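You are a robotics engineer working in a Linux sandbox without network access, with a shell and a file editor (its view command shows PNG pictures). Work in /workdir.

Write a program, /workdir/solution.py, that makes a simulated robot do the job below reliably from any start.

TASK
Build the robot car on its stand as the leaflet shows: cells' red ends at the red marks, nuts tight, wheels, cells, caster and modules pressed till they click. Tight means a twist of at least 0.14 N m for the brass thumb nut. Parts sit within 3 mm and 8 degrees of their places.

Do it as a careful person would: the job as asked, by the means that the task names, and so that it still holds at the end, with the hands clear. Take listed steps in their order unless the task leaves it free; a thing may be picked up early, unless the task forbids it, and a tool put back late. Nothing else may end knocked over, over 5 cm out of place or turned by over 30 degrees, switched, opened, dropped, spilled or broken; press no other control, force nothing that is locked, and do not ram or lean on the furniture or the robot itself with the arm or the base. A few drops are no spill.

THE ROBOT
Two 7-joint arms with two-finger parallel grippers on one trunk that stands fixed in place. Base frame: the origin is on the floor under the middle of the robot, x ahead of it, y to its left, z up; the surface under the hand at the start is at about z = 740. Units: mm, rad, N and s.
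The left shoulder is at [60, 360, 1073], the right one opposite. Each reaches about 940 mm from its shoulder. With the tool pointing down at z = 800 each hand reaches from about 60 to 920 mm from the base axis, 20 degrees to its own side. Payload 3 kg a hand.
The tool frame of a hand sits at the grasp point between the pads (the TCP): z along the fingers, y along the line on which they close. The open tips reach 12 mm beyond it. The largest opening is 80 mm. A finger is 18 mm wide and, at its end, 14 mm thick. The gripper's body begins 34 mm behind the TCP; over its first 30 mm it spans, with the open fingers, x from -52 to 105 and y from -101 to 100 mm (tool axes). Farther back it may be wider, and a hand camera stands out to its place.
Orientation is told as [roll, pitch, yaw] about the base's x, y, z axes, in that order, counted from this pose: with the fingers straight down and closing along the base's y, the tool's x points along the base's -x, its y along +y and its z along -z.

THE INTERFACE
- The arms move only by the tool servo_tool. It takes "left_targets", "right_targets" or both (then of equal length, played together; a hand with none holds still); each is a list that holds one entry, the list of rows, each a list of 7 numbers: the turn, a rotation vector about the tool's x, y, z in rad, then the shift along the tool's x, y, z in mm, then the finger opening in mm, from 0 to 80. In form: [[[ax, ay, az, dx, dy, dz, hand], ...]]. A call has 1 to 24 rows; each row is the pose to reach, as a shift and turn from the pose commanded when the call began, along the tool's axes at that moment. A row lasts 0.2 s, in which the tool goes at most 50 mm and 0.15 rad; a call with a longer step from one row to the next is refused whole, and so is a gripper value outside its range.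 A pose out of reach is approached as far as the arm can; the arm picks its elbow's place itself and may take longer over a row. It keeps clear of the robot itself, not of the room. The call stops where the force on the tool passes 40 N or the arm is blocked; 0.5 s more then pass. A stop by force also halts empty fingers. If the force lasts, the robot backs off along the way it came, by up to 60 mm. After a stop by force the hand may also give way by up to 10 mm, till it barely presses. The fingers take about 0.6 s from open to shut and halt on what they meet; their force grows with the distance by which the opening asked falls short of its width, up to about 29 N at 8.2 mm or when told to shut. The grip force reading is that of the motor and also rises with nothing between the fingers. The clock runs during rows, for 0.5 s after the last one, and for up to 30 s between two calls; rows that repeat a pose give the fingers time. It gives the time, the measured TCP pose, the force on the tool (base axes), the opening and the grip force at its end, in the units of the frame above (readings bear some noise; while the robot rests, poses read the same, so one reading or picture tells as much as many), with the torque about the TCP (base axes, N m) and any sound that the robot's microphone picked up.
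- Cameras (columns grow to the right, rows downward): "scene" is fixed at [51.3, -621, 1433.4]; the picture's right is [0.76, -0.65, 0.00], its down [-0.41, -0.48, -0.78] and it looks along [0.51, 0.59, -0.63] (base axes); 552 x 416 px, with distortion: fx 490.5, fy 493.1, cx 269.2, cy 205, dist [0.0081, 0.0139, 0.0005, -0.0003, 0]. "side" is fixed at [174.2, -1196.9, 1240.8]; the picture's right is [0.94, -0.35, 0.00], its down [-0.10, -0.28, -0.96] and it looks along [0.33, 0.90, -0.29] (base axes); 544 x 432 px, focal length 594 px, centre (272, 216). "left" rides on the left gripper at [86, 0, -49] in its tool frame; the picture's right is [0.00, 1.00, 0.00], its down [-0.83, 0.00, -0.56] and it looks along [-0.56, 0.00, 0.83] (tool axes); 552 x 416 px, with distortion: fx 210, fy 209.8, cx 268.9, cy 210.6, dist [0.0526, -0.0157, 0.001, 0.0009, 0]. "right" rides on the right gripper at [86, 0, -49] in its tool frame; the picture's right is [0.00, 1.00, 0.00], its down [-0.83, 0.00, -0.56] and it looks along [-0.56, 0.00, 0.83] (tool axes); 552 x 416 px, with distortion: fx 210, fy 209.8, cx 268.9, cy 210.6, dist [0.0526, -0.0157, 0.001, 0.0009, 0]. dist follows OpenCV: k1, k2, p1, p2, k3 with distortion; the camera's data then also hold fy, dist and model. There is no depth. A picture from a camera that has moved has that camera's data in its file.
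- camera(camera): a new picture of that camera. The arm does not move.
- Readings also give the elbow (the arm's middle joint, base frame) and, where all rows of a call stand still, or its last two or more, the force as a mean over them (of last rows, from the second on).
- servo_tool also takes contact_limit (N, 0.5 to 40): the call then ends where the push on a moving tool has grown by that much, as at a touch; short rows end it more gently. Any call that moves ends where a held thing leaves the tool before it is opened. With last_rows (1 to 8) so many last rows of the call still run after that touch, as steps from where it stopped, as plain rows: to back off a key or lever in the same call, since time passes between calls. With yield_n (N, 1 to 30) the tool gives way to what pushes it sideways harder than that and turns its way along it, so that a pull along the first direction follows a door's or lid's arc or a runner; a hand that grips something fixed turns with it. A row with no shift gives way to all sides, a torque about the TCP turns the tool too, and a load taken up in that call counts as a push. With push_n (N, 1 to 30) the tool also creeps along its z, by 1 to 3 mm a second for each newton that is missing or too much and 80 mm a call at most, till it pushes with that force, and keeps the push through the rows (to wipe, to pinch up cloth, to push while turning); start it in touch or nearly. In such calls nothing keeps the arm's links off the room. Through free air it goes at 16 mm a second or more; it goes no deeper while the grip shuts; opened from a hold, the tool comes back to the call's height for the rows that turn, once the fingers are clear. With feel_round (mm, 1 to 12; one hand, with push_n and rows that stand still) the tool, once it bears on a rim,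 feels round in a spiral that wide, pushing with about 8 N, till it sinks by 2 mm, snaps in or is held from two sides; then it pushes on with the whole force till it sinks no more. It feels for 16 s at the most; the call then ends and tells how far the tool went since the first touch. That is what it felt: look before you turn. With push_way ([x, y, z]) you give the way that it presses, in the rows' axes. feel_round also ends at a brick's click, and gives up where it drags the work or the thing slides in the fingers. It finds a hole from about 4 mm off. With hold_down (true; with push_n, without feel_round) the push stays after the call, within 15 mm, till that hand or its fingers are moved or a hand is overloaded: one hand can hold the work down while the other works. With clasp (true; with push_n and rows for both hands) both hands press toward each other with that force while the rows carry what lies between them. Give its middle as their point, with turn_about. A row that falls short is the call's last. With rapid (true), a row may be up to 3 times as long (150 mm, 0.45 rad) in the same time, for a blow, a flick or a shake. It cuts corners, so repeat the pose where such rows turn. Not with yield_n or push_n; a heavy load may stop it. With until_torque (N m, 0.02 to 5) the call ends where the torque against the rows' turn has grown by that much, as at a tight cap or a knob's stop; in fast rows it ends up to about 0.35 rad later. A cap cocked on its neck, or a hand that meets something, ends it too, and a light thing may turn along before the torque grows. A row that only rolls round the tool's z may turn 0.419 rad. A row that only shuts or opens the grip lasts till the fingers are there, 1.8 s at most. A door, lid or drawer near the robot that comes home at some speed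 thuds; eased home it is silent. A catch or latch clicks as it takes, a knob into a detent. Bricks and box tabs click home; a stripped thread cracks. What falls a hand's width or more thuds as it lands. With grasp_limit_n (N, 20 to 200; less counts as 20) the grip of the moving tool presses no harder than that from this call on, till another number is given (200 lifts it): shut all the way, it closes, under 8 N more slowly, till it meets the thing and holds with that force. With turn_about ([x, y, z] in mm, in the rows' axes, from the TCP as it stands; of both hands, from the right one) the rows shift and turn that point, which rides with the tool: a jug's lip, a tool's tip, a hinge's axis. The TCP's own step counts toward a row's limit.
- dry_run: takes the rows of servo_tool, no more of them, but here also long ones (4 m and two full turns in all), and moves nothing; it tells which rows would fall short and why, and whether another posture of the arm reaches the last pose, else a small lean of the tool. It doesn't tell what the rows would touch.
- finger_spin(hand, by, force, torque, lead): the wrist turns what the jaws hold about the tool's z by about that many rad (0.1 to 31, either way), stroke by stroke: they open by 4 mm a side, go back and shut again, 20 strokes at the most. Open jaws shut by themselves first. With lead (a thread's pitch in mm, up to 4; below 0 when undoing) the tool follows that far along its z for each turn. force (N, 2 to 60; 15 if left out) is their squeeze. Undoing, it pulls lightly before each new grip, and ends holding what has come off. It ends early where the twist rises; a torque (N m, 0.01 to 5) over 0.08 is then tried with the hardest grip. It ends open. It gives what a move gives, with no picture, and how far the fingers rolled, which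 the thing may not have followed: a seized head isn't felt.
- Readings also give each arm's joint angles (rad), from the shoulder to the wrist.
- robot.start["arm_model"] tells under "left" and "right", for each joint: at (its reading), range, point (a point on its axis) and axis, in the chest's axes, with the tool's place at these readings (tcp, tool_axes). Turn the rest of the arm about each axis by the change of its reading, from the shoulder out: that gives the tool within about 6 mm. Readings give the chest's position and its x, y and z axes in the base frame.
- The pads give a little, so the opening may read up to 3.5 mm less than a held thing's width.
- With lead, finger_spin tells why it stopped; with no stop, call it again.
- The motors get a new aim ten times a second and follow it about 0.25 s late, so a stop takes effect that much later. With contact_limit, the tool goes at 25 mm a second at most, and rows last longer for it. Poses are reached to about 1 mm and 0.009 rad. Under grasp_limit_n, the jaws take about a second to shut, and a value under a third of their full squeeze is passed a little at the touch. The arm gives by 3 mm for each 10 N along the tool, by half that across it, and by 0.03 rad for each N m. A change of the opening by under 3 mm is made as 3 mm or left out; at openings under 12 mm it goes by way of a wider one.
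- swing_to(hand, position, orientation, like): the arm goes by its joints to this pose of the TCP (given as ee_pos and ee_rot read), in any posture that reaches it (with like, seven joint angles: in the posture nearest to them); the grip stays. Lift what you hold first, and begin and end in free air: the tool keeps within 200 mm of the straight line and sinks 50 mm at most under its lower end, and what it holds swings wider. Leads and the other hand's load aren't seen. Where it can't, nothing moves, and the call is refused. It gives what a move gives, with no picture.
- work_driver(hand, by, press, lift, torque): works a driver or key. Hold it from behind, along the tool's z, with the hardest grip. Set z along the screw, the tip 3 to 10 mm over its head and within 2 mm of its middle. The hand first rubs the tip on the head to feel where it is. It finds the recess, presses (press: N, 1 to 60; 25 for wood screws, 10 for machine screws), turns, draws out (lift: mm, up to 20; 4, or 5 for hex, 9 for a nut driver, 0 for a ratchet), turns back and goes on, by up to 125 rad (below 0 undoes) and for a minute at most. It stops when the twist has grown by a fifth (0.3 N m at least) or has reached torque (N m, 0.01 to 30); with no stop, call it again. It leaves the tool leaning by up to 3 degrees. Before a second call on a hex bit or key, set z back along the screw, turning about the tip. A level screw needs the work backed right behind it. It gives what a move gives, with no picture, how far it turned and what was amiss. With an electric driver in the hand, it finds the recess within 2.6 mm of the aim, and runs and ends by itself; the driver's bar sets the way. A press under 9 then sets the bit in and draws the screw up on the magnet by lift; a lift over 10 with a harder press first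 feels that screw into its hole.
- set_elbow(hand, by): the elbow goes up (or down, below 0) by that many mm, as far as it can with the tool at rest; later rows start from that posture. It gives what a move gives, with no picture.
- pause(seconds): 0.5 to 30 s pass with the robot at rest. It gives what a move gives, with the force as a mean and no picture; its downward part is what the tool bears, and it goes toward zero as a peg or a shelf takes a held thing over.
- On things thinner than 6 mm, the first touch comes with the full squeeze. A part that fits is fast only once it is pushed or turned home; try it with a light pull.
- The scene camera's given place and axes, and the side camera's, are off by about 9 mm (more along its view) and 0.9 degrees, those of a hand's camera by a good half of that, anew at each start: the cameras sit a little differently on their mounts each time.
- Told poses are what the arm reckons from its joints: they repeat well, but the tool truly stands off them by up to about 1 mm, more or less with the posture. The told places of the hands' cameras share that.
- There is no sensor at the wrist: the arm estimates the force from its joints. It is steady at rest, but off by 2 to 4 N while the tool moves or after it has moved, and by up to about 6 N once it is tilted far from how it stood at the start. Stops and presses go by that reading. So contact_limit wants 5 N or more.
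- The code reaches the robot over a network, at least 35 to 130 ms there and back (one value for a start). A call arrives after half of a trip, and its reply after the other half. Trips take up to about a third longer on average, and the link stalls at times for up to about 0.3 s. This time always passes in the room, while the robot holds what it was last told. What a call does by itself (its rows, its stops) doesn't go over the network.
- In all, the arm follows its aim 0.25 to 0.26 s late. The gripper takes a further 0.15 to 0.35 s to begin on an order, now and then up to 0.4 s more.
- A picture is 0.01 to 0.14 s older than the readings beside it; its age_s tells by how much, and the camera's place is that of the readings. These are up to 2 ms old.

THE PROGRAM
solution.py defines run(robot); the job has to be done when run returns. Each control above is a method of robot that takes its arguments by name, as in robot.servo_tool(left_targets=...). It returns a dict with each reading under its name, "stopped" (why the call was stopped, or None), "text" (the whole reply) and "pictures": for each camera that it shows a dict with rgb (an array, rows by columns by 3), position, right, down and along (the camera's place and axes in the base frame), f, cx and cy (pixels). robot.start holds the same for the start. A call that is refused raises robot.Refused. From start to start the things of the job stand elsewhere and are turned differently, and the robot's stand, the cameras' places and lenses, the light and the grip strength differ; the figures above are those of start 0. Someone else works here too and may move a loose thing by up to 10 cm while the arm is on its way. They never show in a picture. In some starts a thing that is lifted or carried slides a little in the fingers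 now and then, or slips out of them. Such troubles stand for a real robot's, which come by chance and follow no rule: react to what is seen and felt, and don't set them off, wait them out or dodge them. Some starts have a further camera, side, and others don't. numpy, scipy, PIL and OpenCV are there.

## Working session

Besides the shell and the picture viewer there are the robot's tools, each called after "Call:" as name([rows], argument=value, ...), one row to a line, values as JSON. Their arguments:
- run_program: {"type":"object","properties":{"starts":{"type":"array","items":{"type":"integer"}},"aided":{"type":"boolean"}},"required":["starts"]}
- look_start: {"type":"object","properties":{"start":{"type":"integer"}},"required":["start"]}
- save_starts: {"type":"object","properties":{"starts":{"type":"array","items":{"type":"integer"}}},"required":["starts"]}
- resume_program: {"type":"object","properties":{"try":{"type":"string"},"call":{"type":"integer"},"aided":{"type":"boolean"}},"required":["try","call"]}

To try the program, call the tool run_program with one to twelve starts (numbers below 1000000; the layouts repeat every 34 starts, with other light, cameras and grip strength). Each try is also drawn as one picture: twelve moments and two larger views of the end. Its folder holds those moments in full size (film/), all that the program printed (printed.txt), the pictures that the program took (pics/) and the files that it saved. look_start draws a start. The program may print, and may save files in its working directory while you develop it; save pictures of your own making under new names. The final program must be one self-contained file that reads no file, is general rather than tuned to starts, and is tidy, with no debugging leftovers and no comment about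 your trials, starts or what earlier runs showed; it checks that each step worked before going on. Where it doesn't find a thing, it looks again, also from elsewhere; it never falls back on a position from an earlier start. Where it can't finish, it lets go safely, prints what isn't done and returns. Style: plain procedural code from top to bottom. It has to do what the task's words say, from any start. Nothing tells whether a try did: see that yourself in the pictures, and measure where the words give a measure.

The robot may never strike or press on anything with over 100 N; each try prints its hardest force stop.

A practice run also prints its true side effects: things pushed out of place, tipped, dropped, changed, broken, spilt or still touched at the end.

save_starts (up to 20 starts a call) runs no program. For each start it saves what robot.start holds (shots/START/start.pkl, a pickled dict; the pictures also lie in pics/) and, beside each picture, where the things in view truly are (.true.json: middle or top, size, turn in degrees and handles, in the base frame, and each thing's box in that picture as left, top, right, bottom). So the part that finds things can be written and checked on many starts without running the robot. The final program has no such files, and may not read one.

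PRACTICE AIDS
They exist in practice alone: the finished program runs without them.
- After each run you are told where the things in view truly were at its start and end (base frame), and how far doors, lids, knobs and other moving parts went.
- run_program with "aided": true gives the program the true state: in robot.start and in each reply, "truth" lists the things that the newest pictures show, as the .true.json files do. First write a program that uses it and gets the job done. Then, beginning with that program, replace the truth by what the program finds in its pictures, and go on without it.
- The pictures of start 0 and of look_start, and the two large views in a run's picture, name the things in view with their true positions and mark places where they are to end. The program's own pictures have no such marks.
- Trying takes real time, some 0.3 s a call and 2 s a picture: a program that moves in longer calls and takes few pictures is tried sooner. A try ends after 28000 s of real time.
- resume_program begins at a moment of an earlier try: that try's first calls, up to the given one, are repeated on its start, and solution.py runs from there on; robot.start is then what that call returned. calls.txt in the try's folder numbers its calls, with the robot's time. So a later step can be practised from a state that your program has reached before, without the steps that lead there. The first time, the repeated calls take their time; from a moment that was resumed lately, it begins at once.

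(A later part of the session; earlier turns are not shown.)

```bash
cd /workdir; cat src/a_geom.py src/b_models.py src/b_steps.py
```

```text
import functools
import itertools

import cv2
import numpy as np
from scipy.linalg import block_diag
from scipy.spatial import ConvexHull, cKDTree
from scipy.spatial.transform import Rotation

TABLE = 740.0
X, Y, Z = np.eye(3)


# ---------------------------------------------------------------- poses

def frame(place=(0, 0, 0), turn=(0, 0, 0)):
    """A 4 x 4 pose from a place and a rotation (matrix or rotation vector)."""
    pose = np.eye(4)
    pose[:3, :3] = turn if np.ndim(turn) == 2 else cv2.Rodrigues(np.array(turn, float))[0]
    pose[:3, 3] = place
    return pose


def shift(x=0.0, y=0.0, z=0.0):
    return frame((x, y, z))


def spin(axis, degrees):
    return frame(turn=np.radians(degrees) * np.asarray(axis, float))


def inverse(pose):
    return np.linalg.inv(pose)


def carry(pose, points):
    return np.asarray(points) @ pose[:3, :3].T + pose[:3, 3]


def turn_of(pose):
    return Rotation.from_matrix(pose[:3, :3]).as_rotvec()


def heading(vector):
    return float(np.degrees(np.arctan2(vector[1], vector[0])))


def length(vector):
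    return float(np.linalg.norm(vector))


def cross_matrix(v):
    return np.array([[0, -v[2], v[1]], [v[2], 0, -v[0]], [-v[1], v[0], 0.0]])


def adjoint(pose):
    """Maps a small move (shift, turn) from a pose's own axes to its parent's."""
    turn = pose[:3, :3]
    return np.block([[turn, cross_matrix(pose[:3, 3]) @ turn], [np.zeros((3, 3)), turn]])


# ---------------------------------------------------------------- convex solids

def solid(normals, reach, faces, low, high, colour):
    normals = np.array(normals, float)
    size = np.linalg.norm(normals, axis=1)
    return {"normals": normals / size[:, None], "reach": np.array(reach) / size, "faces": np.array(faces),
            "corners": np.array(list(itertools.product(*zip(low, high))), float), "colour": colour}


def box(xs, ys, zs, colour, bevel=0.0, cuts=()):
    """A box. All edges may be bevelled; a cut (normal, depth) chamfers one edge."""
    low, high = np.sort([xs, ys, zs]).T
    normals = [X, Y, Z, -X, -Y, -Z]
    depths = [0.0] * 6
    if bevel:
        cuts = [(a + b, bevel) for a, b in itertools.combinations(normals, 2) if a @ b == 0]
    for normal, depth in cuts:
        normals.append(np.array(normal, float))
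        depths.append(depth)
    reach = [np.maximum(n * low, n * high).sum() - d for n, d in zip(normals, depths)]
    return solid(normals, reach, range(len(normals)), low, high, colour)


def rounded(xs, ys, zs, radius, colour):
    """A box with all its edges rounded, so that only its outline shows."""
    low, high = np.sort([xs, ys, zs]).T
    normals = np.array([n for n in itertools.product((-1, -0.41, 0, 0.41, 1), repeat=3) if np.abs(n).max() == 1])
    reach = np.maximum(normals * (low + radius), normals * (high - radius)).sum(1) + radius * np.linalg.norm(normals, axis=1)
    return solid(normals, reach, [0] * len(normals), low, high, colour)


def lathe(profile, colour, sides=20, smooth=False):
    """A convex body of revolution about z, from (radius, z) pairs going upward."""
    angles = np.arange(sides) * 2 * np.pi / sides
    fit = (2 + np.cos(np.pi / sides)) / 3
    normals, reach, faces = [-Z, Z], [-profile[0][1], profile[-1][1]], [0, 1]
    for k, ((r0, z0), (r1, z1)) in enumerate(zip(profile, profile[1:])):
        normals += [(np.cos(a) * (z1 - z0), np.sin(a) * (z1 - z0), (r0 - r1) * fit) for a in angles]
        reach += [(r0 * (z1 - z0) + z0 * (r0 - r1)) * fit] * sides
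        faces += [2 if smooth else 2 + k] * sides
    r = max(radius for radius, _ in profile)
    return solid(normals, reach, faces, (-r, -r, profile[0][1]), (r, r, profile[-1][1]), colour)


def rod(radius, z0, z1, colour, sides=20):
    return lathe([(radius, z0), (radius, z1)], colour, sides)


def ball(radius, colour):
    angles = np.radians(np.linspace(-80, 80, 7))
    return lathe(list(zip(radius * 1.015 * np.cos(angles), radius * 1.015 * np.sin(angles))), colour, 14, True)


def placed(pose, body):
    normals = body["normals"] @ pose[:3, :3].T
    return dict(body, normals=normals, reach=body["reach"] + normals @ pose[:3, 3], corners=carry(pose, body["corners"]))


def socket(x, y, half_x, half_y, wall, z0, z1, colour, chamfer):
    """Four walls round a pocket, chamfered on the inside."""
    walls = []
    for s in (1, -1):
        walls.append(box((x + s * half_x, x + s * (half_x + wall)), (y - half_y - wall, y + half_y + wall), (z0, z1),
                         colour, cuts=[((-s, 0, 1), chamfer)]))
        walls.append(box((x - half_x - wall, x + half_x + wall), (y + s * half_y, y + s * (half_y + wall)), (z0, z1),
                         colour, cuts=[((0, -s, 1), chamfer)]))
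    return walls


def hull(points, colour):
    planes = np.unique(ConvexHull(points).equations.round(4), axis=0)
    return dict(solid(planes[:, :3], -planes[:, 3], range(len(planes)), (0, 0, 0), (0, 0, 0), colour), corners=np.array(points, float))


def depth_in(body, points):
    """How far points lie outside a solid; below 0 inside."""
    return (np.inner(body["normals"], points).T - body["reach"]).T.max(0)


def within(points, corners, margin):
    """The points that lie in the box round some corners."""
    for k, (low, high) in enumerate(zip(corners.min(0) - margin, corners.max(0) + margin)):
        points = points[(points[:, k] > low) & (points[:, k] < high)]
    return points


def skin(model, spacing):
    """Points all over the surface of a model."""
    points = []
    for body in model:
        low, high = body["corners"].min(0), body["corners"].max(0)
        grid = np.stack(np.meshgrid(*[np.linspace(a, b, 2 + int((b - a) / spacing)) for a, b in zip(low, high)]), -1).reshape(-1, 3)
        middle = (low + high) / 2
        rays = grid[((grid == low) | (grid == high)).any(1)] - middle
        points.append(middle + rays / (rays @ body["normals"].T / (body["reach"] - body["normals"] @ middle)).max(1)[:, None])
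    points = np.concatenate(points)
    buried = np.any([depth_in(body, points) < -0.3 for body in model], 0)
    return points[~buried]


# ---------------------------------------------------------------- the things
# A part's axes are the car's once it is fitted: x to the rear, y to the robot's left, z up.
# The car's origin lies on the chassis plate, midway between its studs. Colours are told against the table's.

BLACK, WHITE, SILVER, WOOD = (0.22, 0.24, 0.27), (1.1, 1.18, 1.28), (0.95, 1.02, 1.1), (1.0, 0.78, 0.52)
RED, ORANGE, YELLOW, BRASS = (0.95, 0.27, 0.29), (1.3, 0.68, 0.39), (1.15, 0.98, 0.3), (0.9, 0.73, 0.24)
GREEN, TEAL, PURPLE = (0.22, 0.48, 0.35), (0.27, 0.85, 0.86), (0.58, 0.4, 0.85)
NAVY, BLUE, GREY, CREAM = (0.3, 0.47, 1.15), (0.28, 0.54, 0.98), (0.6, 0.6, 0.6), (1.25, 1.28, 1.19)
ALONG_X, ALONG_Y = spin(Y, 90), spin(X, -90)
PLATE, POST, DECK, PITCH, THREAD = 26.6, 22.9, 3.6, 0.8, 5.0


def chassis_model():
    model = [box((-107.7, 60.5), (-51.7, 51.7), (-2.4, 0), BLUE), placed(shift(-86.9), rod(9.7, -1, 0.03, BLACK, 24)),
             box((-29, 41.3), (-25.1, 25.1), (0, 0.3), BLACK), box((-29, 41.3), (-2.3, 2.3), (0, 9.75), BLACK)]
    model += socket(6.15, 0, 32.2, 22.2, 3, 0, 9.8, BLACK, 0.8)
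    for s in (1, -1):
        model += [box((50 * s - 5.25, 50 * s + 5.25), (-19.7, 19.7), (0, POST), BLUE),
                  placed(shift(50 * s), lathe([(2.3, POST), (2.3, 38.8), (1.5, 40.3)], SILVER, 12, True)),
                  box((-107.7, -22.3), (51.7 * s, 49.6 * s), (0, 9.1), BLUE), box((29, 37), (51.7 * s, 49.15 * s), (0, 8.4), BLUE),
                  box((-21.8, -9.8), (11.2 * s, 13.8 * s), (0, 0.4), RED), box((-17.1, -14.5), (6.5 * s, 18.5 * s), (0, 0.41), RED),
                  box((-33.25, -29.1), (4.5 * s, 20.5 * s), (0, 9.65), RED)]
        for end, d in ((-22.3, 1), (46.7, -1)):
            legs = (end + 0.05 * d, end + 8.6 * d)
            model += [box((end, end + 2.55 * d), (26.85 * s, 51.7 * s), (0, 18.1), BLUE, cuts=[((d, 0, 1), 1.3)]),
                      box(legs, (26.85 * s, 29.4 * s), (0, 18.1), BLUE, cuts=[((0, s, 1), 1.3)]),
                      box(legs, (51.7 * s, 49.15 * s), (0, 18.1), BLUE, cuts=[((0, -s, 1), 1.3)])]
        model += [box((-116.1, -109.6), (22.7 * s, 38.3 * s), (-PLATE, 1.5), WOOD), box((62.2, 68.8), (22.7 * s, 38.3 * s), (-PLATE, 1.5), WOOD),
                  box((-61.8, -34.3), (52.3 * s, 60.4 * s), (-PLATE, 1.5), WOOD), box((-109.5, 62.1), (22.7 * s, 37.9 * s), (-PLATE, -2.6), WOOD),
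                  box((-60.5, -34.6), (60.4 * s, 85.9 * s), (-PLATE, 2 - PLATE), SILVER)]
    return model


def deck_model():
    model = [box((-108.5, 60.5), (-29, 29), (0, DECK), WHITE), box((-19.2, 38.4), (-52.2, 52.2), (0.01, DECK - 0.01), WHITE)]
    model += [placed(shift(x), rod(2.85, 1, DECK + 0.03, BLACK, 16)) for x in (-50, 50)]
    for end, d in ((-35.8, 1), (35, -1)):
        model.append(box((end, end + 2 * d), (-29, 29), (DECK, 7.6), WHITE))
        model += [box((end + 0.05 * d, end + 10.5 * d), (29 * s, 27 * s), (DECK, 7.6), WHITE) for s in (1, -1)]
    for x, y, half_x, half_y in ((-78.7, 0, 6.2, 11.7), (-99.3, 19.8, 6.2, 6.2), (-99.3, -19.8, 6.2, 6.2),
                                 (-3.3, 39.9, 9.15, 5.15), (-3.3, -39.9, 7.2, 7.2)):
        model += socket(x, y, half_x, half_y, 2.05, DECK, 9, BLACK, 1.2)
    return model


def board_model():
    """The wooden board with the caster's cup, in the axes of the deck that lies on it."""
    cup = [rod(14.8, -12, 8, WOOD), rod(10, 0, 8.03, BLACK)]
    ridges = [box((x - 5, x + 5), (-22, 22), (-12, 0), WOOD) for x in (-80, 19)]
    return [box((-123, 75), (-60, 149), (-18, -12), WOOD)] + ridges + [placed(shift(36, 112), body) for body in cup]


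@functools.cache
def finger_models(opening):
    def slab(rows, colour):
        return hull([(s * x, opening / 2 + y, z) for x, ys, z in rows for y in ys for s in (1, -1)], colour)

    finger = [slab([(8.7, (0, 9.4), -5.45), (8.7, (0, 9.4), 9.3), (5.7, (0, 9.4), 12.3)], BLACK),
              slab([(8.9, (9.4, 14.05), -5.8), (8.9, (9.4, 14.05), 9.3), (5.9, (9.4, 14.05), 12.3)], WHITE),
              slab([(8.9, (7.95, 15.55), -5.8), (10.15, (17.7, 25.4), -22.75)], WHITE),
              box((-10.15, 10.15), (opening / 2 + 11.8, opening / 2 + 25.4), (-42, -22.8), WHITE)]
    return finger + [placed(spin(Z, 180), body) for body in finger]


MODELS = {
    "chassis": chassis_model(),
    "deck": deck_model(),
    "board": board_model(),
    "leaflet": [hull([(x, y, z) for x, z in ((0, 0), (150, 260), (170, 0)) for y in (-212, 212)], WHITE)],
    "motor": [rounded((-4.3, 31.7), (-9.35, 9.35), (-11, 11), 2.3, YELLOW), rounded((-16.1, -3.5), (-8.9, 8.9), (-10.5, 10.5), 4.4, YELLOW),
              rounded((-26.8, -16.6), (-8, 8), (-10, 10), 3.7, SILVER), rounded((-31.7, -27.7), (-9.3, 9.3), (-11, 11), 1.6, BLACK),
              placed(shift(21) @ ALONG_Y, lathe([(2.55, 9), (2.55, 22), (1.55, 23.5)], WHITE, 12, True))],
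    "wheel": [rod(28.85, 0, 19.2, BLACK, 30), rod(21.7, 18, 19.3, WHITE, 30), rod(19.9, 18, 19.35, GREY, 30), rod(5.7, 18, 19.6, RED)],
    "caster": [rod(13.9, 0, 2.9, WHITE, 24), lathe([(8.95, 2.9), (8.95, 15.6), (8, 16.6)], WHITE),
               lathe([(7.4, -12.5), (9.35, -10.5), (9.35, 0)], WHITE), placed(shift(z=-12), ball(6.7, SILVER))],
    "cell": [placed(ALONG_X, body) for body in (rod(9, -22.4, 31.1, TEAL), rod(9, -31, -22.4, RED), rod(8.5, -31.8, 32.2, SILVER),
                                                rod(3.3, -32.8, -31.8, SILVER, 12))],
    "nut": [rod(10.65, 3.8, 14, BRASS), rod(6.55, 0, 3.8, BRASS), rod(2.75, 13, 14.05, BLACK, 12)],
    "servo": [box((-6, 6), (-11.45, 11.45), (0, 22.7), NAVY, 0.4), box((-5.9, 5.9), (-15.5, 15.5), (16, 17.9), NAVY),
              rod(5.25, 22.7, 26.8, WHITE), box((-8.3, 8.3), (-10.5, 10.5), (26.9, 29), WHITE)]
             + socket(0, 0, 6.25, 8.4, 2.25, 26.8, 33.9, WHITE, 1.3),
    "controller": [box((-33.3, 33.3), (-26.3, 26.3), (0, 4.1), BLACK), box((-33.3, 33.3), (-26.3, 26.3), (4.1, 6), GREEN),
                   box((20.1, 32.8), (-0.3, 11.8), (6, 13.5), SILVER, 0.5), placed(shift(27.1, -14.1), rod(2.7, 6, 12.5, NAVY, 12)),
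                   placed(shift(-5.9) @ spin(Z, 45), box((-6, 6), (-6, 6), (6, 7.2), BLACK))]
                  + socket(-6, 22, 21.3, 2.25, 2.1, 6, 14.3, BLACK, 1.2) + socket(-6, -22, 13.3, 2.25, 2.1, 6, 14.3, BLACK, 1.2),
    "driver": [box((-24, 24), (-25.8, 25.8), (7.9, 9.4), RED), box((-21, 21), (20, 24), (0, 7.9), BLACK),
               box((-13, 13), (-24, -20), (0, 7.9), BLACK), box((-7.6, 12.1), (-10.1, 10.1), (9.4, 13.4), BLACK)]
              + [box((-7.65, 12.15), (y - 0.73, y + 0.73), (9.4, 25.3), BLACK) for y in np.linspace(-10.1, 10.1, 6)]
              + [box((-22.7, -14.6), (9.5 * s, 20.4 * s), (9.4, 18.5), BLUE, 0.5) for s in (1, -1)],
    "radio": [box((-8.8, 8.8), (-5, 5), (0, 7), BLACK), box((-9, 9), (-0.7, 0.7), (7, 32.8), PURPLE), box((-6.9, 6.9), (-3.15, 3.15), (9.3, 22.8), SILVER)],
    "buzzer": [box((-6.9, 6.9), (-6.9, 6.9), (0, 6.9), BLACK), lathe([(6.8, 6.9), (6.8, 18), (5.8, 18.95)], BLACK), rod(5.25, 18, 19.05, WHITE)],
    "lamp": [box((-5.95, 5.95), (-5.95, 5.95), (0, 20.9), ORANGE, 0.4), placed(shift(-6.75, 0, 14.45), ball(4.55, CREAM))],
    "sonar": [box((-5.8, 5.8), (-7.9, 7.9), (0, 8), BLACK), box((3.6, 5.3), (-22.45, 22.45), (8, 28.9), BLUE)]
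             + [placed(shift(0, y, 18.4) @ ALONG_X, rod(8, -8.3, 3.6, SILVER)) for y in (13, -13)],
}
SKINS = {kind: skin(model, 8 if kind in ("board", "leaflet") else 3) for kind, model in MODELS.items()}

# The colour that gives a kind away, and the ways it can rest: each with the turn after which it looks the same, and how odd it is.
LEVEL, OVER = np.eye(4), spin(X, 180)
KINDS = {
    "chassis": (BLUE, [(LEVEL, 360, 0)]),
    "deck": (WHITE, [(LEVEL, 360, 0)]),
    "motor": (YELLOW, [(LEVEL, 360, 0), (OVER, 360, 0), (spin(X, 90), 360, 0.1), (spin(Y, -15) @ spin(X, -90), 360, 0.15)]),
    "controller": (GREEN, [(LEVEL, 360, 0)]),
    "driver": (RED, [(LEVEL, 360, 0)]),
    "wheel": (BLACK, [(LEVEL, 1, 0), (OVER, 1, 0.25), (spin(X, 90), 360, 0.25)]),
    "cell": (TEAL, [(LEVEL, 360, 0)]),
    "sonar": (BLUE, [(spin(Y, -90), 360, 0), (spin(Y, 91.4), 360, 0.03), (LEVEL, 360, 0.05)]),
    "servo": (NAVY, [(spin(Y, 84.7), 360, 0), (LEVEL, 180, 0.05), (spin(X, 76), 360, 0.1), (OVER, 180, 0.1)]),
    "lamp": (ORANGE, [(spin(X, 90), 360, 0), (spin(X, -90), 360, 0), (spin(Y, 90), 360, 0.03), (spin(Y, -70), 360, 0.08), (LEVEL, 360, 0.05)]),
    "radio": (PURPLE, [(spin(X, 96.7), 360, 0), (LEVEL, 180, 0.05)]),
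    "nut": (BRASS, [(LEVEL, 1, 0), (OVER, 1, 0.1), (spin(X, 90), 360, 0.1)]),
    "buzzer": (BLACK, [(spin(X, 90), 360, 0), (LEVEL, 90, 0.05)]),
    "caster": (WHITE, [(spin(X, 90), 360, 0), (spin(X, 110), 360, 0), (spin(X, 66), 360, 0), (LEVEL, 1, 0), (OVER, 1, 0.1)]),
}
ROUND = {"caster": Z, "cell": X, "wheel": Z, "nut": Z}
ASKEW = ("cell", "caster")
UNMISTAKABLE = ("deck", "wheel", "controller")
SYMMETRY = {"servo": 180, "radio": 180, "buzzer": 90}
# The turns of a lamp that move nothing but its bulb.
LAMP_TURNS = [flip @ spin(Z, turn) for flip in (LEVEL, shift(z=20.9) @ OVER) for turn in range(0, 360, 90)]


def same_twin(kind, pose, like):
    """Of the poses in which a part looks the same, the one nearest to another."""
    if kind in ROUND:
        turn = Rotation.from_matrix((inverse(pose) @ like)[:3, :3]).as_quat()
        return pose @ spin(ROUND[kind], np.degrees(2 * np.arctan2(turn[:3] @ ROUND[kind], turn[3])))
    return max((pose @ spin(Z, turn) for turn in range(0, 360, SYMMETRY.get(kind, 360))), key=lambda twin: (twin * like)[:3, :3].sum())


def gap_between(kind, pose, other):
    """The most that any point of a part moves from one pose to another."""
    points = SKINS[kind][::5]
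    return np.linalg.norm(carry(same_twin(kind, pose, other), points) - carry(other, points), axis=1).max()


def angle_between(kind, pose, other):
    return np.degrees(length(turn_of(same_twin(kind, pose, other) @ inverse(other))))


def tilt_between(kind, pose, other):
    """By how many degrees a part must be tipped to rest in one way instead of the other."""
    if kind in ROUND:
        return abs(np.diff(np.degrees(np.arccos(np.clip([pose[2, :3] @ ROUND[kind], other[2, :3] @ ROUND[kind]], -1, 1))))[0])
    turns = range(0, 360, SYMMETRY.get(kind, 360))
    return np.degrees(np.arccos(min(1, max(max(-1, (pose @ spin(Z, turn))[2, :3] @ other[2, :3]) for turn in turns))))


# ---------------------------------------------------------------- the leaflet

def leaflet_steps():
    """Each part with what it goes onto, its seat there, the way and depth it goes in, and how far short of home the hand lets go."""
    def step(name, kind, host, seat, depth, short=0.0, way=-Z, **more):
        return dict(more, name=name, kind=kind, host=host, seat=seat, depth=depth, short=short, way=way)

    return [
        step("caster", "caster", "chassis", shift(-86.9), 15, 1.0),
        step("left cell", "cell", "chassis", shift(7.4, 12.5, 9.4), 9, 5.5),
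        step("right cell", "cell", "chassis", shift(7.4, -12.5, 9.4), 9, 10.0, rolls=(10, 15, 20)),
        step("left motor", "motor", "chassis", shift(12.25, 39.25, 11.2), 18, 4.0),
        step("right motor", "motor", "chassis", shift(12.25, -39.25, 11.2) @ spin(X, 180), 18, 4.0),
        step("left wheel", "wheel", "left motor", shift(21, 15) @ ALONG_Y, 9, way=-Y, rolls=(0, 8, -8, 16, -16)),
        step("right wheel", "wheel", "right motor", shift(21, 15) @ ALONG_Y, 9, way=Y, rolls=(0, 8, -8, 16, -16)),
        step("deck", "deck", "chassis", shift(z=POST), 17.4),
        step("front nut", "nut", "deck", shift(-50, 0, DECK), 13.8),
        step("rear nut", "nut", "deck", shift(50, 0, DECK), 13.8),
        step("servo", "servo", "deck", shift(-78.7, 0, DECK), 5.4),
        step("controller", "controller", "deck", shift(-0.4, 0, DECK), 4),
        step("radio", "radio", "deck", shift(-3.3, 39.9, DECK), 5.4),
        step("buzzer", "buzzer", "deck", shift(-3.3, -39.9, DECK), 5.4),
        step("left lamp", "lamp", "deck", shift(-100.2, 19.8, DECK), 5.4),
        step("right lamp", "lamp", "deck", shift(-100.2, -19.8, DECK), 5.4),
        step("driver", "driver", "controller", shift(-6, 0, 6), 8.3),
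        step("sonar", "sonar", "servo", shift(z=29), 4.9),
    ]
```

```bash
cd /workdir; cat src/h_track.py
```

```text
# ---------------------------------------------------------------- keeping track of the things

COUNTS = {kind: 2 if kind in ("motor", "wheel", "cell", "lamp", "nut") else 1 for kind in KINDS}
STATIONS = [("right", 450, -130, 960, 0, 0), ("right", 450, -420, 960, 0, 0), ("right", 740, -420, 960, 0, 0),
            ("right", 700, -130, 980, 0, 10), ("right", 580, 0, 980, 0, 10),
            ("left", 450, 280, 960, 0, 0), ("left", 700, 260, 980, 0, 10), ("left", 640, 250, 960, 70, 10), ("left", 500, 250, 960, 90, 10)]


def middle_at(thing):
    return carry(thing["pose"], middle_of(MODELS[thing["kind"]]))


def drawn(things):
    return [(MODELS[thing["kind"]], thing["pose"]) for thing in things if thing["kind"] != "board" and thing["state"] not in ("held", "lost")]


def neighbours(world, thing):
    """The other things that may hide a thing or touch its outline."""
    return drawn([other for other in world["things"] if other is not thing and length(middle_at(other) - middle_at(thing)) < 250])


def on_table(world, place):
    if "car" not in world:
        return 450 < place[0] < 900 and abs(place[1]) < 300
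    x, y, _ = carry(inverse(world["car"]["pose"]), place)
    return room_gaps(world, np.r_[place[:2], TABLE + 10][None])[0] > -5 and place[0] > 250 and y > -600 and (abs(y) > 53 or abs(x + 24) > 88)


def nearest_rest(kind, pose):
    return min((rest for rest, _, _ in KINDS[kind][1]), key=lambda rest: tilt_between(kind, rest, pose))


def may_lean(thing):
    """Whether a part's tilt has to be measured, because its way of resting does not tell it."""
    return thing["kind"] in ASKEW or tilt_between(thing["kind"], nearest_rest(thing["kind"], thing["pose"]), thing["pose"]) > 2


def settled(world, kind, pose):
    """A found pose, set to the way of resting that it is close to."""
    rest, middle = nearest_rest(kind, pose), carry(pose, middle_of(MODELS[kind]))
    floor = floor_at(world, kind, middle)
    if kind == "chassis":
        return frame(pose[:3, 3]) @ spin(Z, heading(pose[:2, 0]))
    if tilt_between(kind, rest, pose) > 7 or abs(carry(pose, SKINS[kind])[:, 2].min() - floor) > 3:
        return pose
    up = rest[2, :3]
    if kind in ROUND:
        axis = ROUND[kind]
        up = (up @ axis) * axis + length(np.cross(up, axis)) * np.cross(axis, np.cross(pose[2, :3], axis)) / length(np.cross(pose[2, :3], axis))
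    pose = frame(turn=np.cross(pose[:3, :3] @ up, Z)) @ pose
    return resting(kind, pose, middle, 0, floor)


def find(world, kind, views, allowed, thing=None):
    """Looks for a part outside what the other known things cover. Gives how clearly the views show one, and its pose."""
    frees = [clear_of(view, drawn([other for other in world["things"] if other is not thing])) for view in views]
    quality, pose = search(kind, views, frees, allowed, functools.partial(floor_at, world), thing and thing["pose"])
    log("find", kind, quality)
    return quality, None if pose is None else settled(world, kind, pose)


def enter(world, kind, pose, state):
    """Adds a thing to what is known."""
    world["things"].append({"kind": kind, "pose": pose, "state": state, "sure": kind != "lamp", "spots": [], "tries": 0, "vain hunts": 0,
                            "clicks": np.inf, "tight": False})
    return world["things"][-1]


def note_board(world, deck):
    """The wooden board lies under the deck where that is first found."""
    if "board" not in world:
        world["board"] = enter(world, "board", deck, "fixed")


def take_stock(world, views):
    """Finds the chassis, the leaflet and then the parts, as far as the views show them."""
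    for kind, count in COUNTS.items():
        for _ in range(count):
            quality, pose = find(world, kind, views, functools.partial(on_table, world))
            if kind == "chassis":
                if quality < 0.55:
                    return
                world["car"], world["seated"] = enter(world, kind, pose, "fitted"), [pose]
                world["leaflet"] = find_leaflet(views, [clear_of(view, drawn(world["things"])) for view in views], pose)
            elif quality < 0.55:
                enter(world, kind, world["car"]["pose"] @ shift(-20, 300 if kind in ("deck", "cell", "caster") else -300), "lost")
            else:
                enter(world, kind, pose, "loose")
                if kind == "deck":
                    note_board(world, pose)


def survey(world, higher):
    """Looks the table over with both hands' cameras, and learns from the same pictures how these sit on the hands."""
    shots = {side: [] for side in world["arms"]}
    for side, x, y, z, yaw, pitch in STATIONS:
        arm = world["arms"][side]
        tool = shift(x, y, z + higher) @ spin(Z, yaw) @ spin(Y, pitch) @ frame(turn=DOWN)
        swing(world, arm, postures(world, arm, tool[None], cloud_of([]), 0)[1][0])
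        shots[side].append((picture_from(world, arm), arm["tool"]))
    views = []
    for side, arm in world["arms"].items():
        arm["mount"] = mount_from([picture for picture, _ in shots[side]], arm["opening"])[0]
        views += [view_of(picture, tool, arm["mount"], arm["opening"]) for picture, tool in shots[side]]
    take_stock(world, views)


def spot_again(world, thing, views, radius):
    """Looks for a loose part within a radius of where it was. It counts as lost if it isn't there."""
    kind, last, middle = thing["kind"], thing["pose"], middle_at(thing)
    if on_car(world, thing):
        quality, pose = judge_near(kind, [last], views, neighbours(world, thing))
        log("near", quality)
    else:
        quality, pose = find(world, kind, views, lambda place: length((place - middle)[:2]) < radius, thing)
    if quality < 0.5:
        thing.update(state="lost", sure=False)
        return False
    if kind == "lamp":
        pose = min((pose @ turn for turn in LAMP_TURNS), key=lambda pose: angle_between(kind, pose, last))
    thing.update(pose=pose, state="loose", sure=thing["sure"] and gap_between(kind, pose, last) < 10)
    return True


def make_sure(world, thing):
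    """Looks closely at a part if there is doubt how it lies. Only its bulb tells a lamp's ends and sides apart, so that has to show."""
    kind, views = thing["kind"], []
    for _ in range(0 if thing["sure"] else 3):
        axes = thing["pose"][:3, :3] * (kind == "lamp")
        views = look_at(world, middle_at(thing), 110 + radius_of(kind), lambda way: 15 * abs(way @ axes[:, 2]) + 4 * max(0, -way @ axes[:, 0])
                        + 5 * sum(ramp(way @ view["camera"][:3, 2], 0.8, 1) for view in views) + 5 * way[2]) + views
        if not views:
            break
        if not spot_again(world, thing, views[:2], 40):
            raise Surprise("it is not where it was")
        if kind != "lamp":
            break
        pose = refine(world, thing, views, (2, 2, 0.6, 1, 1, 4))[0]
        bulbs = np.array([np.mean([bulb_shown(view, pose @ turn, neighbours(world, thing)) for view in views]) for turn in LAMP_TURNS])
        thing["pose"] = pose @ LAMP_TURNS[bulbs.argmax()]
        log("closely", bulbs * 10)
        show(views, thing, [])
        if bulbs.max() > 0.08 + 1.5 * np.sort(bulbs)[-2]:
            break
    thing["sure"] = True


def fallen(world, thing):
    """The pose of a part that has dropped straight down from where it was last."""
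    others = neighbours(world, thing)
    drops = (shift(z=-drop) @ thing["pose"] for drop in range(0, 400, 3))
    return shift(z=4) @ next(pose for pose in drops if buried(thing["kind"], pose, others) > 0)


def look_for_change(world, thing):
    """Looks at the car again from where its seat was measured, for a part that has fallen onto it."""
    arm, joints, earlier, seat = thing["seen before"]
    set_fingers(world, arm, 80)
    swing(world, arm, joints)
    views = []
    for before in earlier:
        if has_room(world, arm, before["tool"], 80, cloud_without(world, None)):
            settle(world, arm, before["tool"])
            views.append(look(world, arm))
            views[-1]["changed"] = changes(views[-1], before)
    found = search_among(thing["kind"], views, drawn(world["things"]), thing["pose"], [seat, fallen(world, thing)])
    log("change", found[0], found[1])
    show(views + earlier, {"kind": thing["kind"], "pose": found[1]}, [])
    return found


def hunt(world, thing):
    """Goes over the car and the table from close by, outward from where a part was last seen, till it shows."""
    kind, last, car = thing["kind"], middle_at(thing), world["car"]["pose"][:3, 3]
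    best = look_for_change(world, thing) if "seen before" in thing and length((last - car)[:2]) < 220 else (0.0, None)
    table = [car + (x, y, -PLATE) for x in (-250, -70, 110) for y in range(-480, 481, 192)]
    stations = [(place, -Z) for place in [np.r_[last[:2], TABLE]] + sorted(table, key=lambda place: length(place - last))]
    stations[7:7] = [(car + (-24, 0, 0) - 50 * way, way) for way in (X, Y, -Y, -X)]
    for k, (place, way) in enumerate(stations):
        if best[0] > 0.68:
            break
        views = look_at(world, place, 200, lambda direction: 12 * (1 - direction @ way))
        if views:
            best = best_of([best, find(world, kind, views, functools.partial(on_table, world), thing)])
            if best[0] < 0.68 and (way[2] == 0 or k < 3) and length((last - car)[:2]) < 300:
                quality, pose = search_among(kind, views, drawn(world["things"]), thing["pose"], [])
                log("among", quality)
                best = best_of([best, (quality - 0.12, pose)])
            show(views, {"kind": kind, "pose": shift(*place) if best[1] is None else best[1]}, [])
    thing["vain hunts"] = (thing["vain hunts"] + 1) * (best[0] <= 0.68)
    if best[0] < 0.5 or thing["vain hunts"] > 2:
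        raise Failure(f"the {kind} can't be found")
    thing.update(pose=settled(world, kind, best[1]), state="loose", sure=False)
    if kind == "deck":
        note_board(world, thing["pose"])


def refine(world, thing, views, slack, sigmas=(1.5, 1.2, 1, 1)):
    """A thing's pose, fitted closely to the views, and how well it agrees with them."""
    ground = carry(thing["pose"], SKINS[thing["kind"]])[:, 2].min()
    return fit(MODELS[thing["kind"]], thing["pose"], views, slack, sigmas, neighbours(world, thing), ground=ground)


def is_gone(world, thing, view):
    """Whether a view shows that a thing is not where it is thought to be."""
    score, share = match(view, clear_of(view, []), thing["kind"], thing["pose"], 1)[0], in_sight(view, thing["kind"], thing["pose"], neighbours(world, thing))
    log("there", score, share)
    return share > 0.6 and score < 0.4


def move_car(world, change):
    for thing in world["things"]:
        if thing["state"] == "fitted":
            thing["pose"] = change @ thing["pose"]


def locate_host(world, host, views):
    """Measures where the car, which has some play on its stand, and the part that takes the next one are, as the working hand sees them."""
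    base = world["done"].get("deck", world["car"])
    level = frame((*base["pose"][:2, 3], TABLE + PLATE + POST * (base["kind"] == "deck"))) @ spin(Z, heading(base["pose"][:2, 0]))
    model, others = MODELS[base["kind"]], neighbours(world, base)
    pose, agreement = fit(model, base["pose"], views, (3, 3, 0.5, 0.06, 0.06, 1.5), (2, 1.5, 1.2, 1, 1), others, prior=level, ground=TABLE)
    leaning, better = fit(model, pose, views, (4, 4, 3, 3, 3, 3), (2.5, 2, 1.5, 1.2, 1, 1), others, ground=TABLE)
    if length(leaning[:2, 2]) > 0.02 and better > agreement + 0.03:
        log("ASKEW", better, np.degrees(leaning[:2, 2]))
        pose = leaning
    log("base", agreement, inverse(base["pose"]) @ pose, pose[:3, 3])
    move_car(world, pose @ inverse(base["pose"]))
    world["seated"] += [world["car"]["pose"]] * (pose is not leaning)
    if host is not base:
        host["pose"] = refine(world, host, views, (0.3, 0.3, 0.3, 0.4, 0.4, 0.4))[0]


def in_hand(arm, view, pose, slack=(2, 0.7, 2, 0.7, 6, 0.7), sigmas=(2.5, 2, 1.5, 1.2, 1, 1)):
    """The held part fitted to a view: its pose in the hand and how well it agrees."""
    kind = arm["load"]["kind"]
    seen, agreement = fit(MODELS[kind], pose, [dict(view, camera=arm["mount"], hand=view["hand"][:1])], slack, sigmas)
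    return same_twin(kind, seen, pose), agreement


def locate_load(arm, view):
    """Measures how the held part sits in the hand.

    One camera tells distance poorly, but with the same error each time, so slides are told against a picture taken at the grip.
    """
    load = arm["load"]
    seen, agreement = in_hand(arm, view, load["in hand"] @ inverse(load["gripped"]) @ load["first seen"])
    if agreement < load["first agreement"] - 0.1:
        slides = [shift(x, 0, z) @ spin(Y, turn) for x, z, turn in itertools.product((0, 3, -3), (0, 3, 6), (0, 10, -10))]
        seen, agreement = max((in_hand(arm, view, slide @ load["first seen"]) for slide in slides), key=lambda found: found[1])
    then, now = (project(view["lens"], carry(inverse(arm["mount"]) @ pose, SKINS[load["kind"]][::5])) for pose in (load["first seen"], seen))
    pixels = np.linalg.norm(now - then, axis=1).mean()
    start = seen @ inverse(load["first seen"]) @ load["gripped"] if pixels > 2 else load["gripped"]
    load["in hand"] = in_hand(arm, view, start, (0.15, 0.7, 0.5, 0.7, 1.5, 0.7), (1.2, 1, 1))[0]
    log("load", agreement, "px", pixels, rel(load["kind"], seen, load["first seen"]), "tight", rel(load["kind"], load["in hand"], load["gripped"]))
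```

```bash
cd /workdir; cat dev/lg.sh; cat dev/sv.py; cat dev/dbg.py; for s in 49 55 58; do echo == $s; grep -n "STOPPED\|SETBACK" runs/026_start$s/log.txt | cut -c1-200; done
```

```text
#!/bin/bash
# lg.sh run "step name" [max lines] [skip]
awk -v s="=== $2 t=" 'index($0,"===")>0 {on=index($0,s)>0} on' /workdir/runs/$1/log.txt | grep -vE "find |there |SOUND.*snap$|show " | sed 's/STOPPED servo_tool stopped in row [0-9]* (.* hand): //; s/stopped in row [0-9]* (.* hand): //; s/; the commanded pose is now the measured one//; s/-0\.0/0/g; s/0\.0 /0 /g' | grep -v "^[0-9]* it sank and" | tail -n +${4:-1} | head -${3:-60} | cut -c1-${W:-190}
# sv.py folder n[:views] ... [-z zoom] [-m margin] [-raw]
from d0 import *
def unslim(v):
    M,dist=v['lens'];lens=lens_of({'f':M[0,0],'fy':M[1,1],'cx':M[0,2],'cy':M[1,2],'dist':dist,'rgb':v['rgb']})
    hand=[(MODELS[k] if k else finger_models(round(v['opening'],1)),p) for k,p in v['hand']]
    free=np.ones(v['rgb'].shape[:2],bool);free[int(project(lens,carry(v['hand'][0][1],(18,0,-37)))[0,1]):]=False
    return {'lens':lens,'rgb':v['rgb'].astype(np.float32),'camera':v['camera'],'hand':hand,'open':free,'opening':v['opening']}
def shown(folder,n):
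    d=pickle.load(open(f'/workdir/runs/{folder}/show{int(n):03d}.pk','rb'))
    return [unslim(v) for v in d['views']],d['items'],d['name']
if __name__=='__main__':
    a=sys.argv[2:];z=3;m=14;raw=False;ims=[]
    if '-z' in a: i=a.index('-z');z=int(a[i+1]);del a[i:i+2]
    if '-m' in a: i=a.index('-m');m=int(a[i+1]);del a[i:i+2]
    if '-raw' in a: a.remove('-raw');raw=True
    for x in a:
        folder=sys.argv[1]
        if '/' in x: folder,x=x.split('/')
        n,_,sel=x.partition(':');vs,items,name=shown(folder,n)
        for k,v in enumerate(vs):
            if sel and str(k) not in sel: continue
            ims.append(overlay(v,[(MODELS[kk],p) for kk,p in items],z,m,text=f'{n}:{k} {name}',lines=not raw))
    tile(ims,'s',1500)


# ================================================================ DEV ONLY
import pickle, time, json, os, glob, traceback
np.set_printoptions(precision=1, suppress=True, linewidth=200)
class D: calls = 0; n = 0; t = 0; name = 'start'; cpu0 = time.process_time(); real0 = time.time(); file = None; k = 0
def fmt(a):
    if isinstance(a, np.ndarray) and a.shape == (4, 4): return '[' + ' '.join(f'{v:.1f}' for v in a[:3, 3]) + ' | ' + ' '.join(f'{v:.1f}' for v in np.degrees(turn_of(a))) + ']'
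    if isinstance(a, np.ndarray): return '(' + ' '.join(f'{v:.1f}' for v in a.ravel()) + ')'
    if isinstance(a, float): return f'{a:.2f}'
    return str(a)
def log(*a):
    if D.file is None: D.file = open('log.txt', 'a')
    D.file.write(f'{D.calls} ' + ' '.join(fmt(x) for x in a) + '\n'); D.file.flush()
def rel(kind, a, b): m = middle_of(MODELS[kind]); return frame(carry(a, m) - carry(b, m), (a @ inverse(b))[:3, :3])
def lean_of(T): return np.degrees(np.arccos(np.clip(-T[2, 2], -1, 1))) * np.sign(-T[2, 0])
def log_plan(step, p):
    end = p['goal'] if 'goal' in p else step['host']['pose'] @ p['seat']
    log('PLAN', 'set' if 'goal' in p else 'fit', p['arm']['side'], 'ASKEW' * p['askew'], f"lean {lean_of(p['pose'] @ p['grip']):.0f}>{lean_of(end @ p['grip']):.0f} w {p['width']} cost {p['cost']:.0f}", p['pose'][:3, 3], end[:3, 3])
def slim(v): return {'rgb': v['rgb'].astype(np.uint8), 'camera': v['camera'], 'lens': (v['lens']['matrix'], v['lens']['dist']), 'opening': v.get('opening'), 'hand': [(next((k for k, m in MODELS.items() if m is h[0]), None), h[1]) for h in v['hand']]}
def kind_of(m): return next(k for k, x in MODELS.items() if x is m)
def show(views, thing, others):
    D.n += 1; log('show', D.n)
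    pickle.dump({'views': [slim(v) for v in views], 'items': [(thing['kind'], thing['pose'])] + [(kind_of(m), p) for m, p in others], 'name': D.name}, open(f'show{D.n:03d}.pk', 'wb'))
def show_load(views, arm):
    show([dict(v, camera=arm['mount'], hand=v['hand'][:1]) for v in views], {'kind': arm['load']['kind'], 'pose': arm['load']['in hand']}, [])
_view_of = view_of
def view_of(picture, tool, mount, opening): return dict(_view_of(picture, tool, mount, opening), opening=opening)
_take_stock = take_stock
def take_stock(world, views):
    D.n += 1; pickle.dump({'views': [slim(v) for v in views], 'items': [], 'name': 'stock'}, open(f'show{D.n:03d}.pk', 'wb'))
    _take_stock(world, views); log('stock', D.n, 'lost:', [t['kind'] for t in world['things'] if t['state'] == 'lost'])
class Stop(BaseException): pass
def checkpoint(world, step):
    D.name = step['name']; D.k += 1
    log(f'=== {D.name} t={D.t:.0f} cpu={time.process_time() - D.cpu0:.0f} real={time.time() - D.real0:.0f}')
    [t.pop('seen before', None) for t in world['things']]; pickle.dump(({k: v for k, v in world.items() if k != 'robot'}, D.t, D.calls), open(f'world_{D.calls:04d}.pk', 'wb'))
    if CONFIG.get('until') == D.name: raise Stop()
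class Spy:
    def __init__(s, robot): s.robot = robot; s.start = robot.start; s.Refused = robot.Refused
    def __getattr__(s, name):
        def call(**kw):
            t0 = time.time()
            if t0 - D.real0 > CONFIG.get('real', 3900): log('REAL TIME CUT'); raise Stop()
            try: r = getattr(s.robot, name)(**kw)
            except s.Refused as e: log('REFUSED', name, str(e)[:300]); D.calls += CONFIG.get('count_refused', 0); raise
            D.calls += 1; D.t = r.get('t', D.t)
            with open('texts.txt', 'a') as f: f.write(f"{D.calls} {name} real={time.time() - t0:.1f} pics={list(r.get('pictures', {}))} { {k: v for k, v in kw.items() if 'targets' not in k and k not in ('like', 'position', 'orientation')} } {r.get('text')!r}\n")
            if r.get('stopped') and 'contact_limit' not in kw: log('STOPPED', name, r['stopped'])
            for line in (r.get('text') or '').split('\n'):
                if any(w in line.lower() for w in ('sound', 'click', 'thud', 'heard', 'microphone')): log('SOUND', line[:200])
            return r
        return call
CONFIG = json.load(open('/workdir/dev/config.json'))
_prepare, _run, _steps, _do_step, _survey, _stand_clear, _line_up, _locate_host = prepare, run, leaflet_steps, do_step, survey, stand_clear, line_up, locate_host
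def leaflet_steps(): return [s for s in _steps() if s['name'] not in CONFIG.get('skip', [])]
def survey(world, higher):
    _survey(world, higher); checkpoint(world, {'name': 'prepare'})
def prepare(world):
    robot = world['robot']
    if robot.start['t'] < 0.5: return _prepare(world)
    best = None
    for folder in CONFIG['resume']:
        for f in glob.glob(f'/workdir/runs/{folder}/world_*.pk'):
            w, t, calls = pickle.load(open(f, 'rb'))
            e = abs(t - robot.start['t']) + sum(np.abs(a['joints'] - robot.start[h + '_joint angles']).sum() * 100 for h, a in w['arms'].items())
            if best is None or e < best[0]: best = (e, w, calls, f)
    log('resumed', best[3], best[0]); world.update(best[1]); D.calls = best[2]; D.t = robot.start['t']; note(world, robot.start)
    world.setdefault('nudges', 0); world.setdefault('seated', [pickle.load(open(f, 'rb'))[0]['car']['pose'] for f in sorted(glob.glob(f"/workdir/runs/021_start{CONFIG['resume'][0][9:]}/world_*.pk"))[:6]])
    for t in world['things']:
        for k, v in {'sure': t['kind'] != 'lamp', 'spots': [], 'tries': 0, 'vain hunts': 0, 'clicks': np.inf, 'tight': False}.items(): t.setdefault(k, v)
    if not world['done']: _prepare(world)
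def do_step(world, step):
    if step['name'] in world['done']: return world['done'][step['name']]
    checkpoint(world, step); thing = _do_step(world, step); log('DONE', step['name']); return thing
def stand_clear(world):
    checkpoint(world, {'name': 'end'})
    if 'car' in world and CONFIG.get('final_look', 1) and not any(a['load'] for a in world['arms'].values()):
        try:
            views = [v for way in (X, -Y) for v in look_at(world, world['car']['pose'][:3, 3] + (-24, 0, 30), 190, lambda d: 12 * (1 - d @ way))[:1]]
            show(views, world['car'], neighbours(world, world['car']))
        except Setback: pass
    _stand_clear(world)
DROPPED = set()
def line_up(world, thing, step, plan, views):
    goal = _line_up(world, thing, step, plan, views)
    if D.name in CONFIG.get('drop', []) and D.name not in DROPPED:
        DROPPED.add(D.name); arm = plan['arm']; r = np.random.default_rng(int(D.t * 10)); off = r.uniform((-25, -25, 25), (25, 25, 50)) * (r.uniform() < .7 or (0.02, 0.02, 0))
        if step['way'][2] == 0: off[1] = -abs(off[1]) * step['way'][1]
        log('DROP', off); lift(world, arm, off[2]); glide(world, arm, shift(*off[:2]) @ arm['tool']); t = arm['load']; pose = arm['tool'] @ t['in hand']; arm['load'] = None
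        set_fingers(world, arm, plan['width'] + 8); lift(world, arm, 40); set_fingers(world, arm, 0)
        t.update(pose=pose, state='lost', sure=False); raise Surprise('dropped on purpose')
    return goal
def run(robot):
    try: _run(Spy(robot))
    except Stop: pass
    except Exception: log(traceback.format_exc()); print(traceback.format_exc()[-700:])
    log(f'END t={D.t:.0f} cpu={time.process_time() - D.cpu0:.0f} real={time.time() - D.real0:.0f}')
== 49
27:48 STOPPED servo_tool stopped in row 3 (left hand): the arm was blocked (forearm on something outside); the commanded pose is now the measured one
28:48 SETBACK the hand was stopped on its way
30:57 SETBACK it is not where it was
39:79 SETBACK it has been moved
48:102 SETBACK it has been moved
57:125 SETBACK it has been moved
66:148 SETBACK it has been moved
75:171 SETBACK it has been moved
125:259 SETBACK it lies otherwise than thought
161:322 STOPPED servo_tool stopped in row 7 (left hand): it sank and bears again, or is held from two sides; the commanded pose is now the measured one
186:362 SETBACK it has slid in the fingers
391:727 STOPPED finger_spin the twist at the wrist rose to the torque asked for
393:728 STOPPED finger_spin the twist at the wrist rose to the torque asked for
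417:767 STOPPED finger_spin the twist at the wrist rose to the torque asked for
419:768 STOPPED finger_spin the twist at the wrist rose to the torque asked for
435:795 SETBACK no clear way for the arm
504:920 STOPPED servo_tool stopped in row 7 (right hand): it sank and bears again, or is held from two sides; the commanded pose is now the measured one
702:1249 STOPPED servo_tool stopped in row 7 (right hand): it sank and bears again, or is held from two sides; the commanded pose is now the measured one
754:1327 SETBACK it lies otherwise than thought
759:1334 SETBACK it lies otherwise than thought
== 55
27:38 SETBACK it lies otherwise than thought
298:507 STOPPED finger_spin the twist at the wrist rose to the torque asked for
300:508 STOPPED finger_spin the twist at the wrist rose to the torque asked for
324:548 STOPPED finger_spin the twist at the wrist rose to the torque asked for
326:549 STOPPED finger_spin the twist at the wrist rose to the torque asked for
466:771 STOPPED servo_tool stopped in row 7 (right hand): it sank and bears again, or is held from two sides; the commanded pose is now the measured one
482:792 STOPPED servo_tool stopped in row 7 (right hand): it sank and bears again, or is held from two sides; the commanded pose is now the measured one
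484:793 STOPPED servo_tool stopped in row 7 (right hand): it sank and bears again, or is held from two sides; the commanded pose is now the measured one
494:802 SETBACK it would not go in
519:854 STOPPED servo_tool stopped in row 7 (left hand): it sank and bears again, or is held from two sides; the commanded pose is now the measured one
652:1068 STOPPED servo_tool stopped in row 7 (left hand): it sank and bears again, or is held from two sides; the commanded pose is now the measured one
== 58
100:161 STOPPED servo_tool stopped in row 7 (left hand): it sank and bears again, or is held from two sides; the commanded pose is now the measured one
127:207 SETBACK it has slid in the fingers
138:236 SETBACK it is not where it was
326:581 SETBACK it lies otherwise than thought
331:589 SETBACK it lies otherwise than thought
337:604 SETBACK it lies otherwise than thought
342:612 SETBACK it lies otherwise than thought
348:627 SETBACK it lies otherwise than thought
369:666 STOPPED finger_spin the twist at the wrist rose to the torque asked for
371:667 STOPPED finger_spin the twist at the wrist rose to the torque asked for
393:701 STOPPED servo_tool stopped in row 7 (right hand): it sank and bears again, or is held from two sides; the commanded pose is now the measured one
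397:708 STOPPED finger_spin the twist at the wrist rose to the torque asked for
399:709 STOPPED finger_spin the twist at the wrist rose to the torque asked for
476:833 SETBACK it lies otherwise than thought
481:840 SETBACK it lies otherwise than thought
592:1028 SETBACK no hand can get there
599:1043 SETBACK no hand can get there
606:1058 SETBACK no hand can get there
613:1072 SETBACK no hand can get there
658:1138 STOPPED swing_to stopped (right hand): the force on the tool passed its limit at 40 N (the readings are from after the stop); the commanded pose is now the measured one
659:1138 SETBACK the arm was stopped on its way
```

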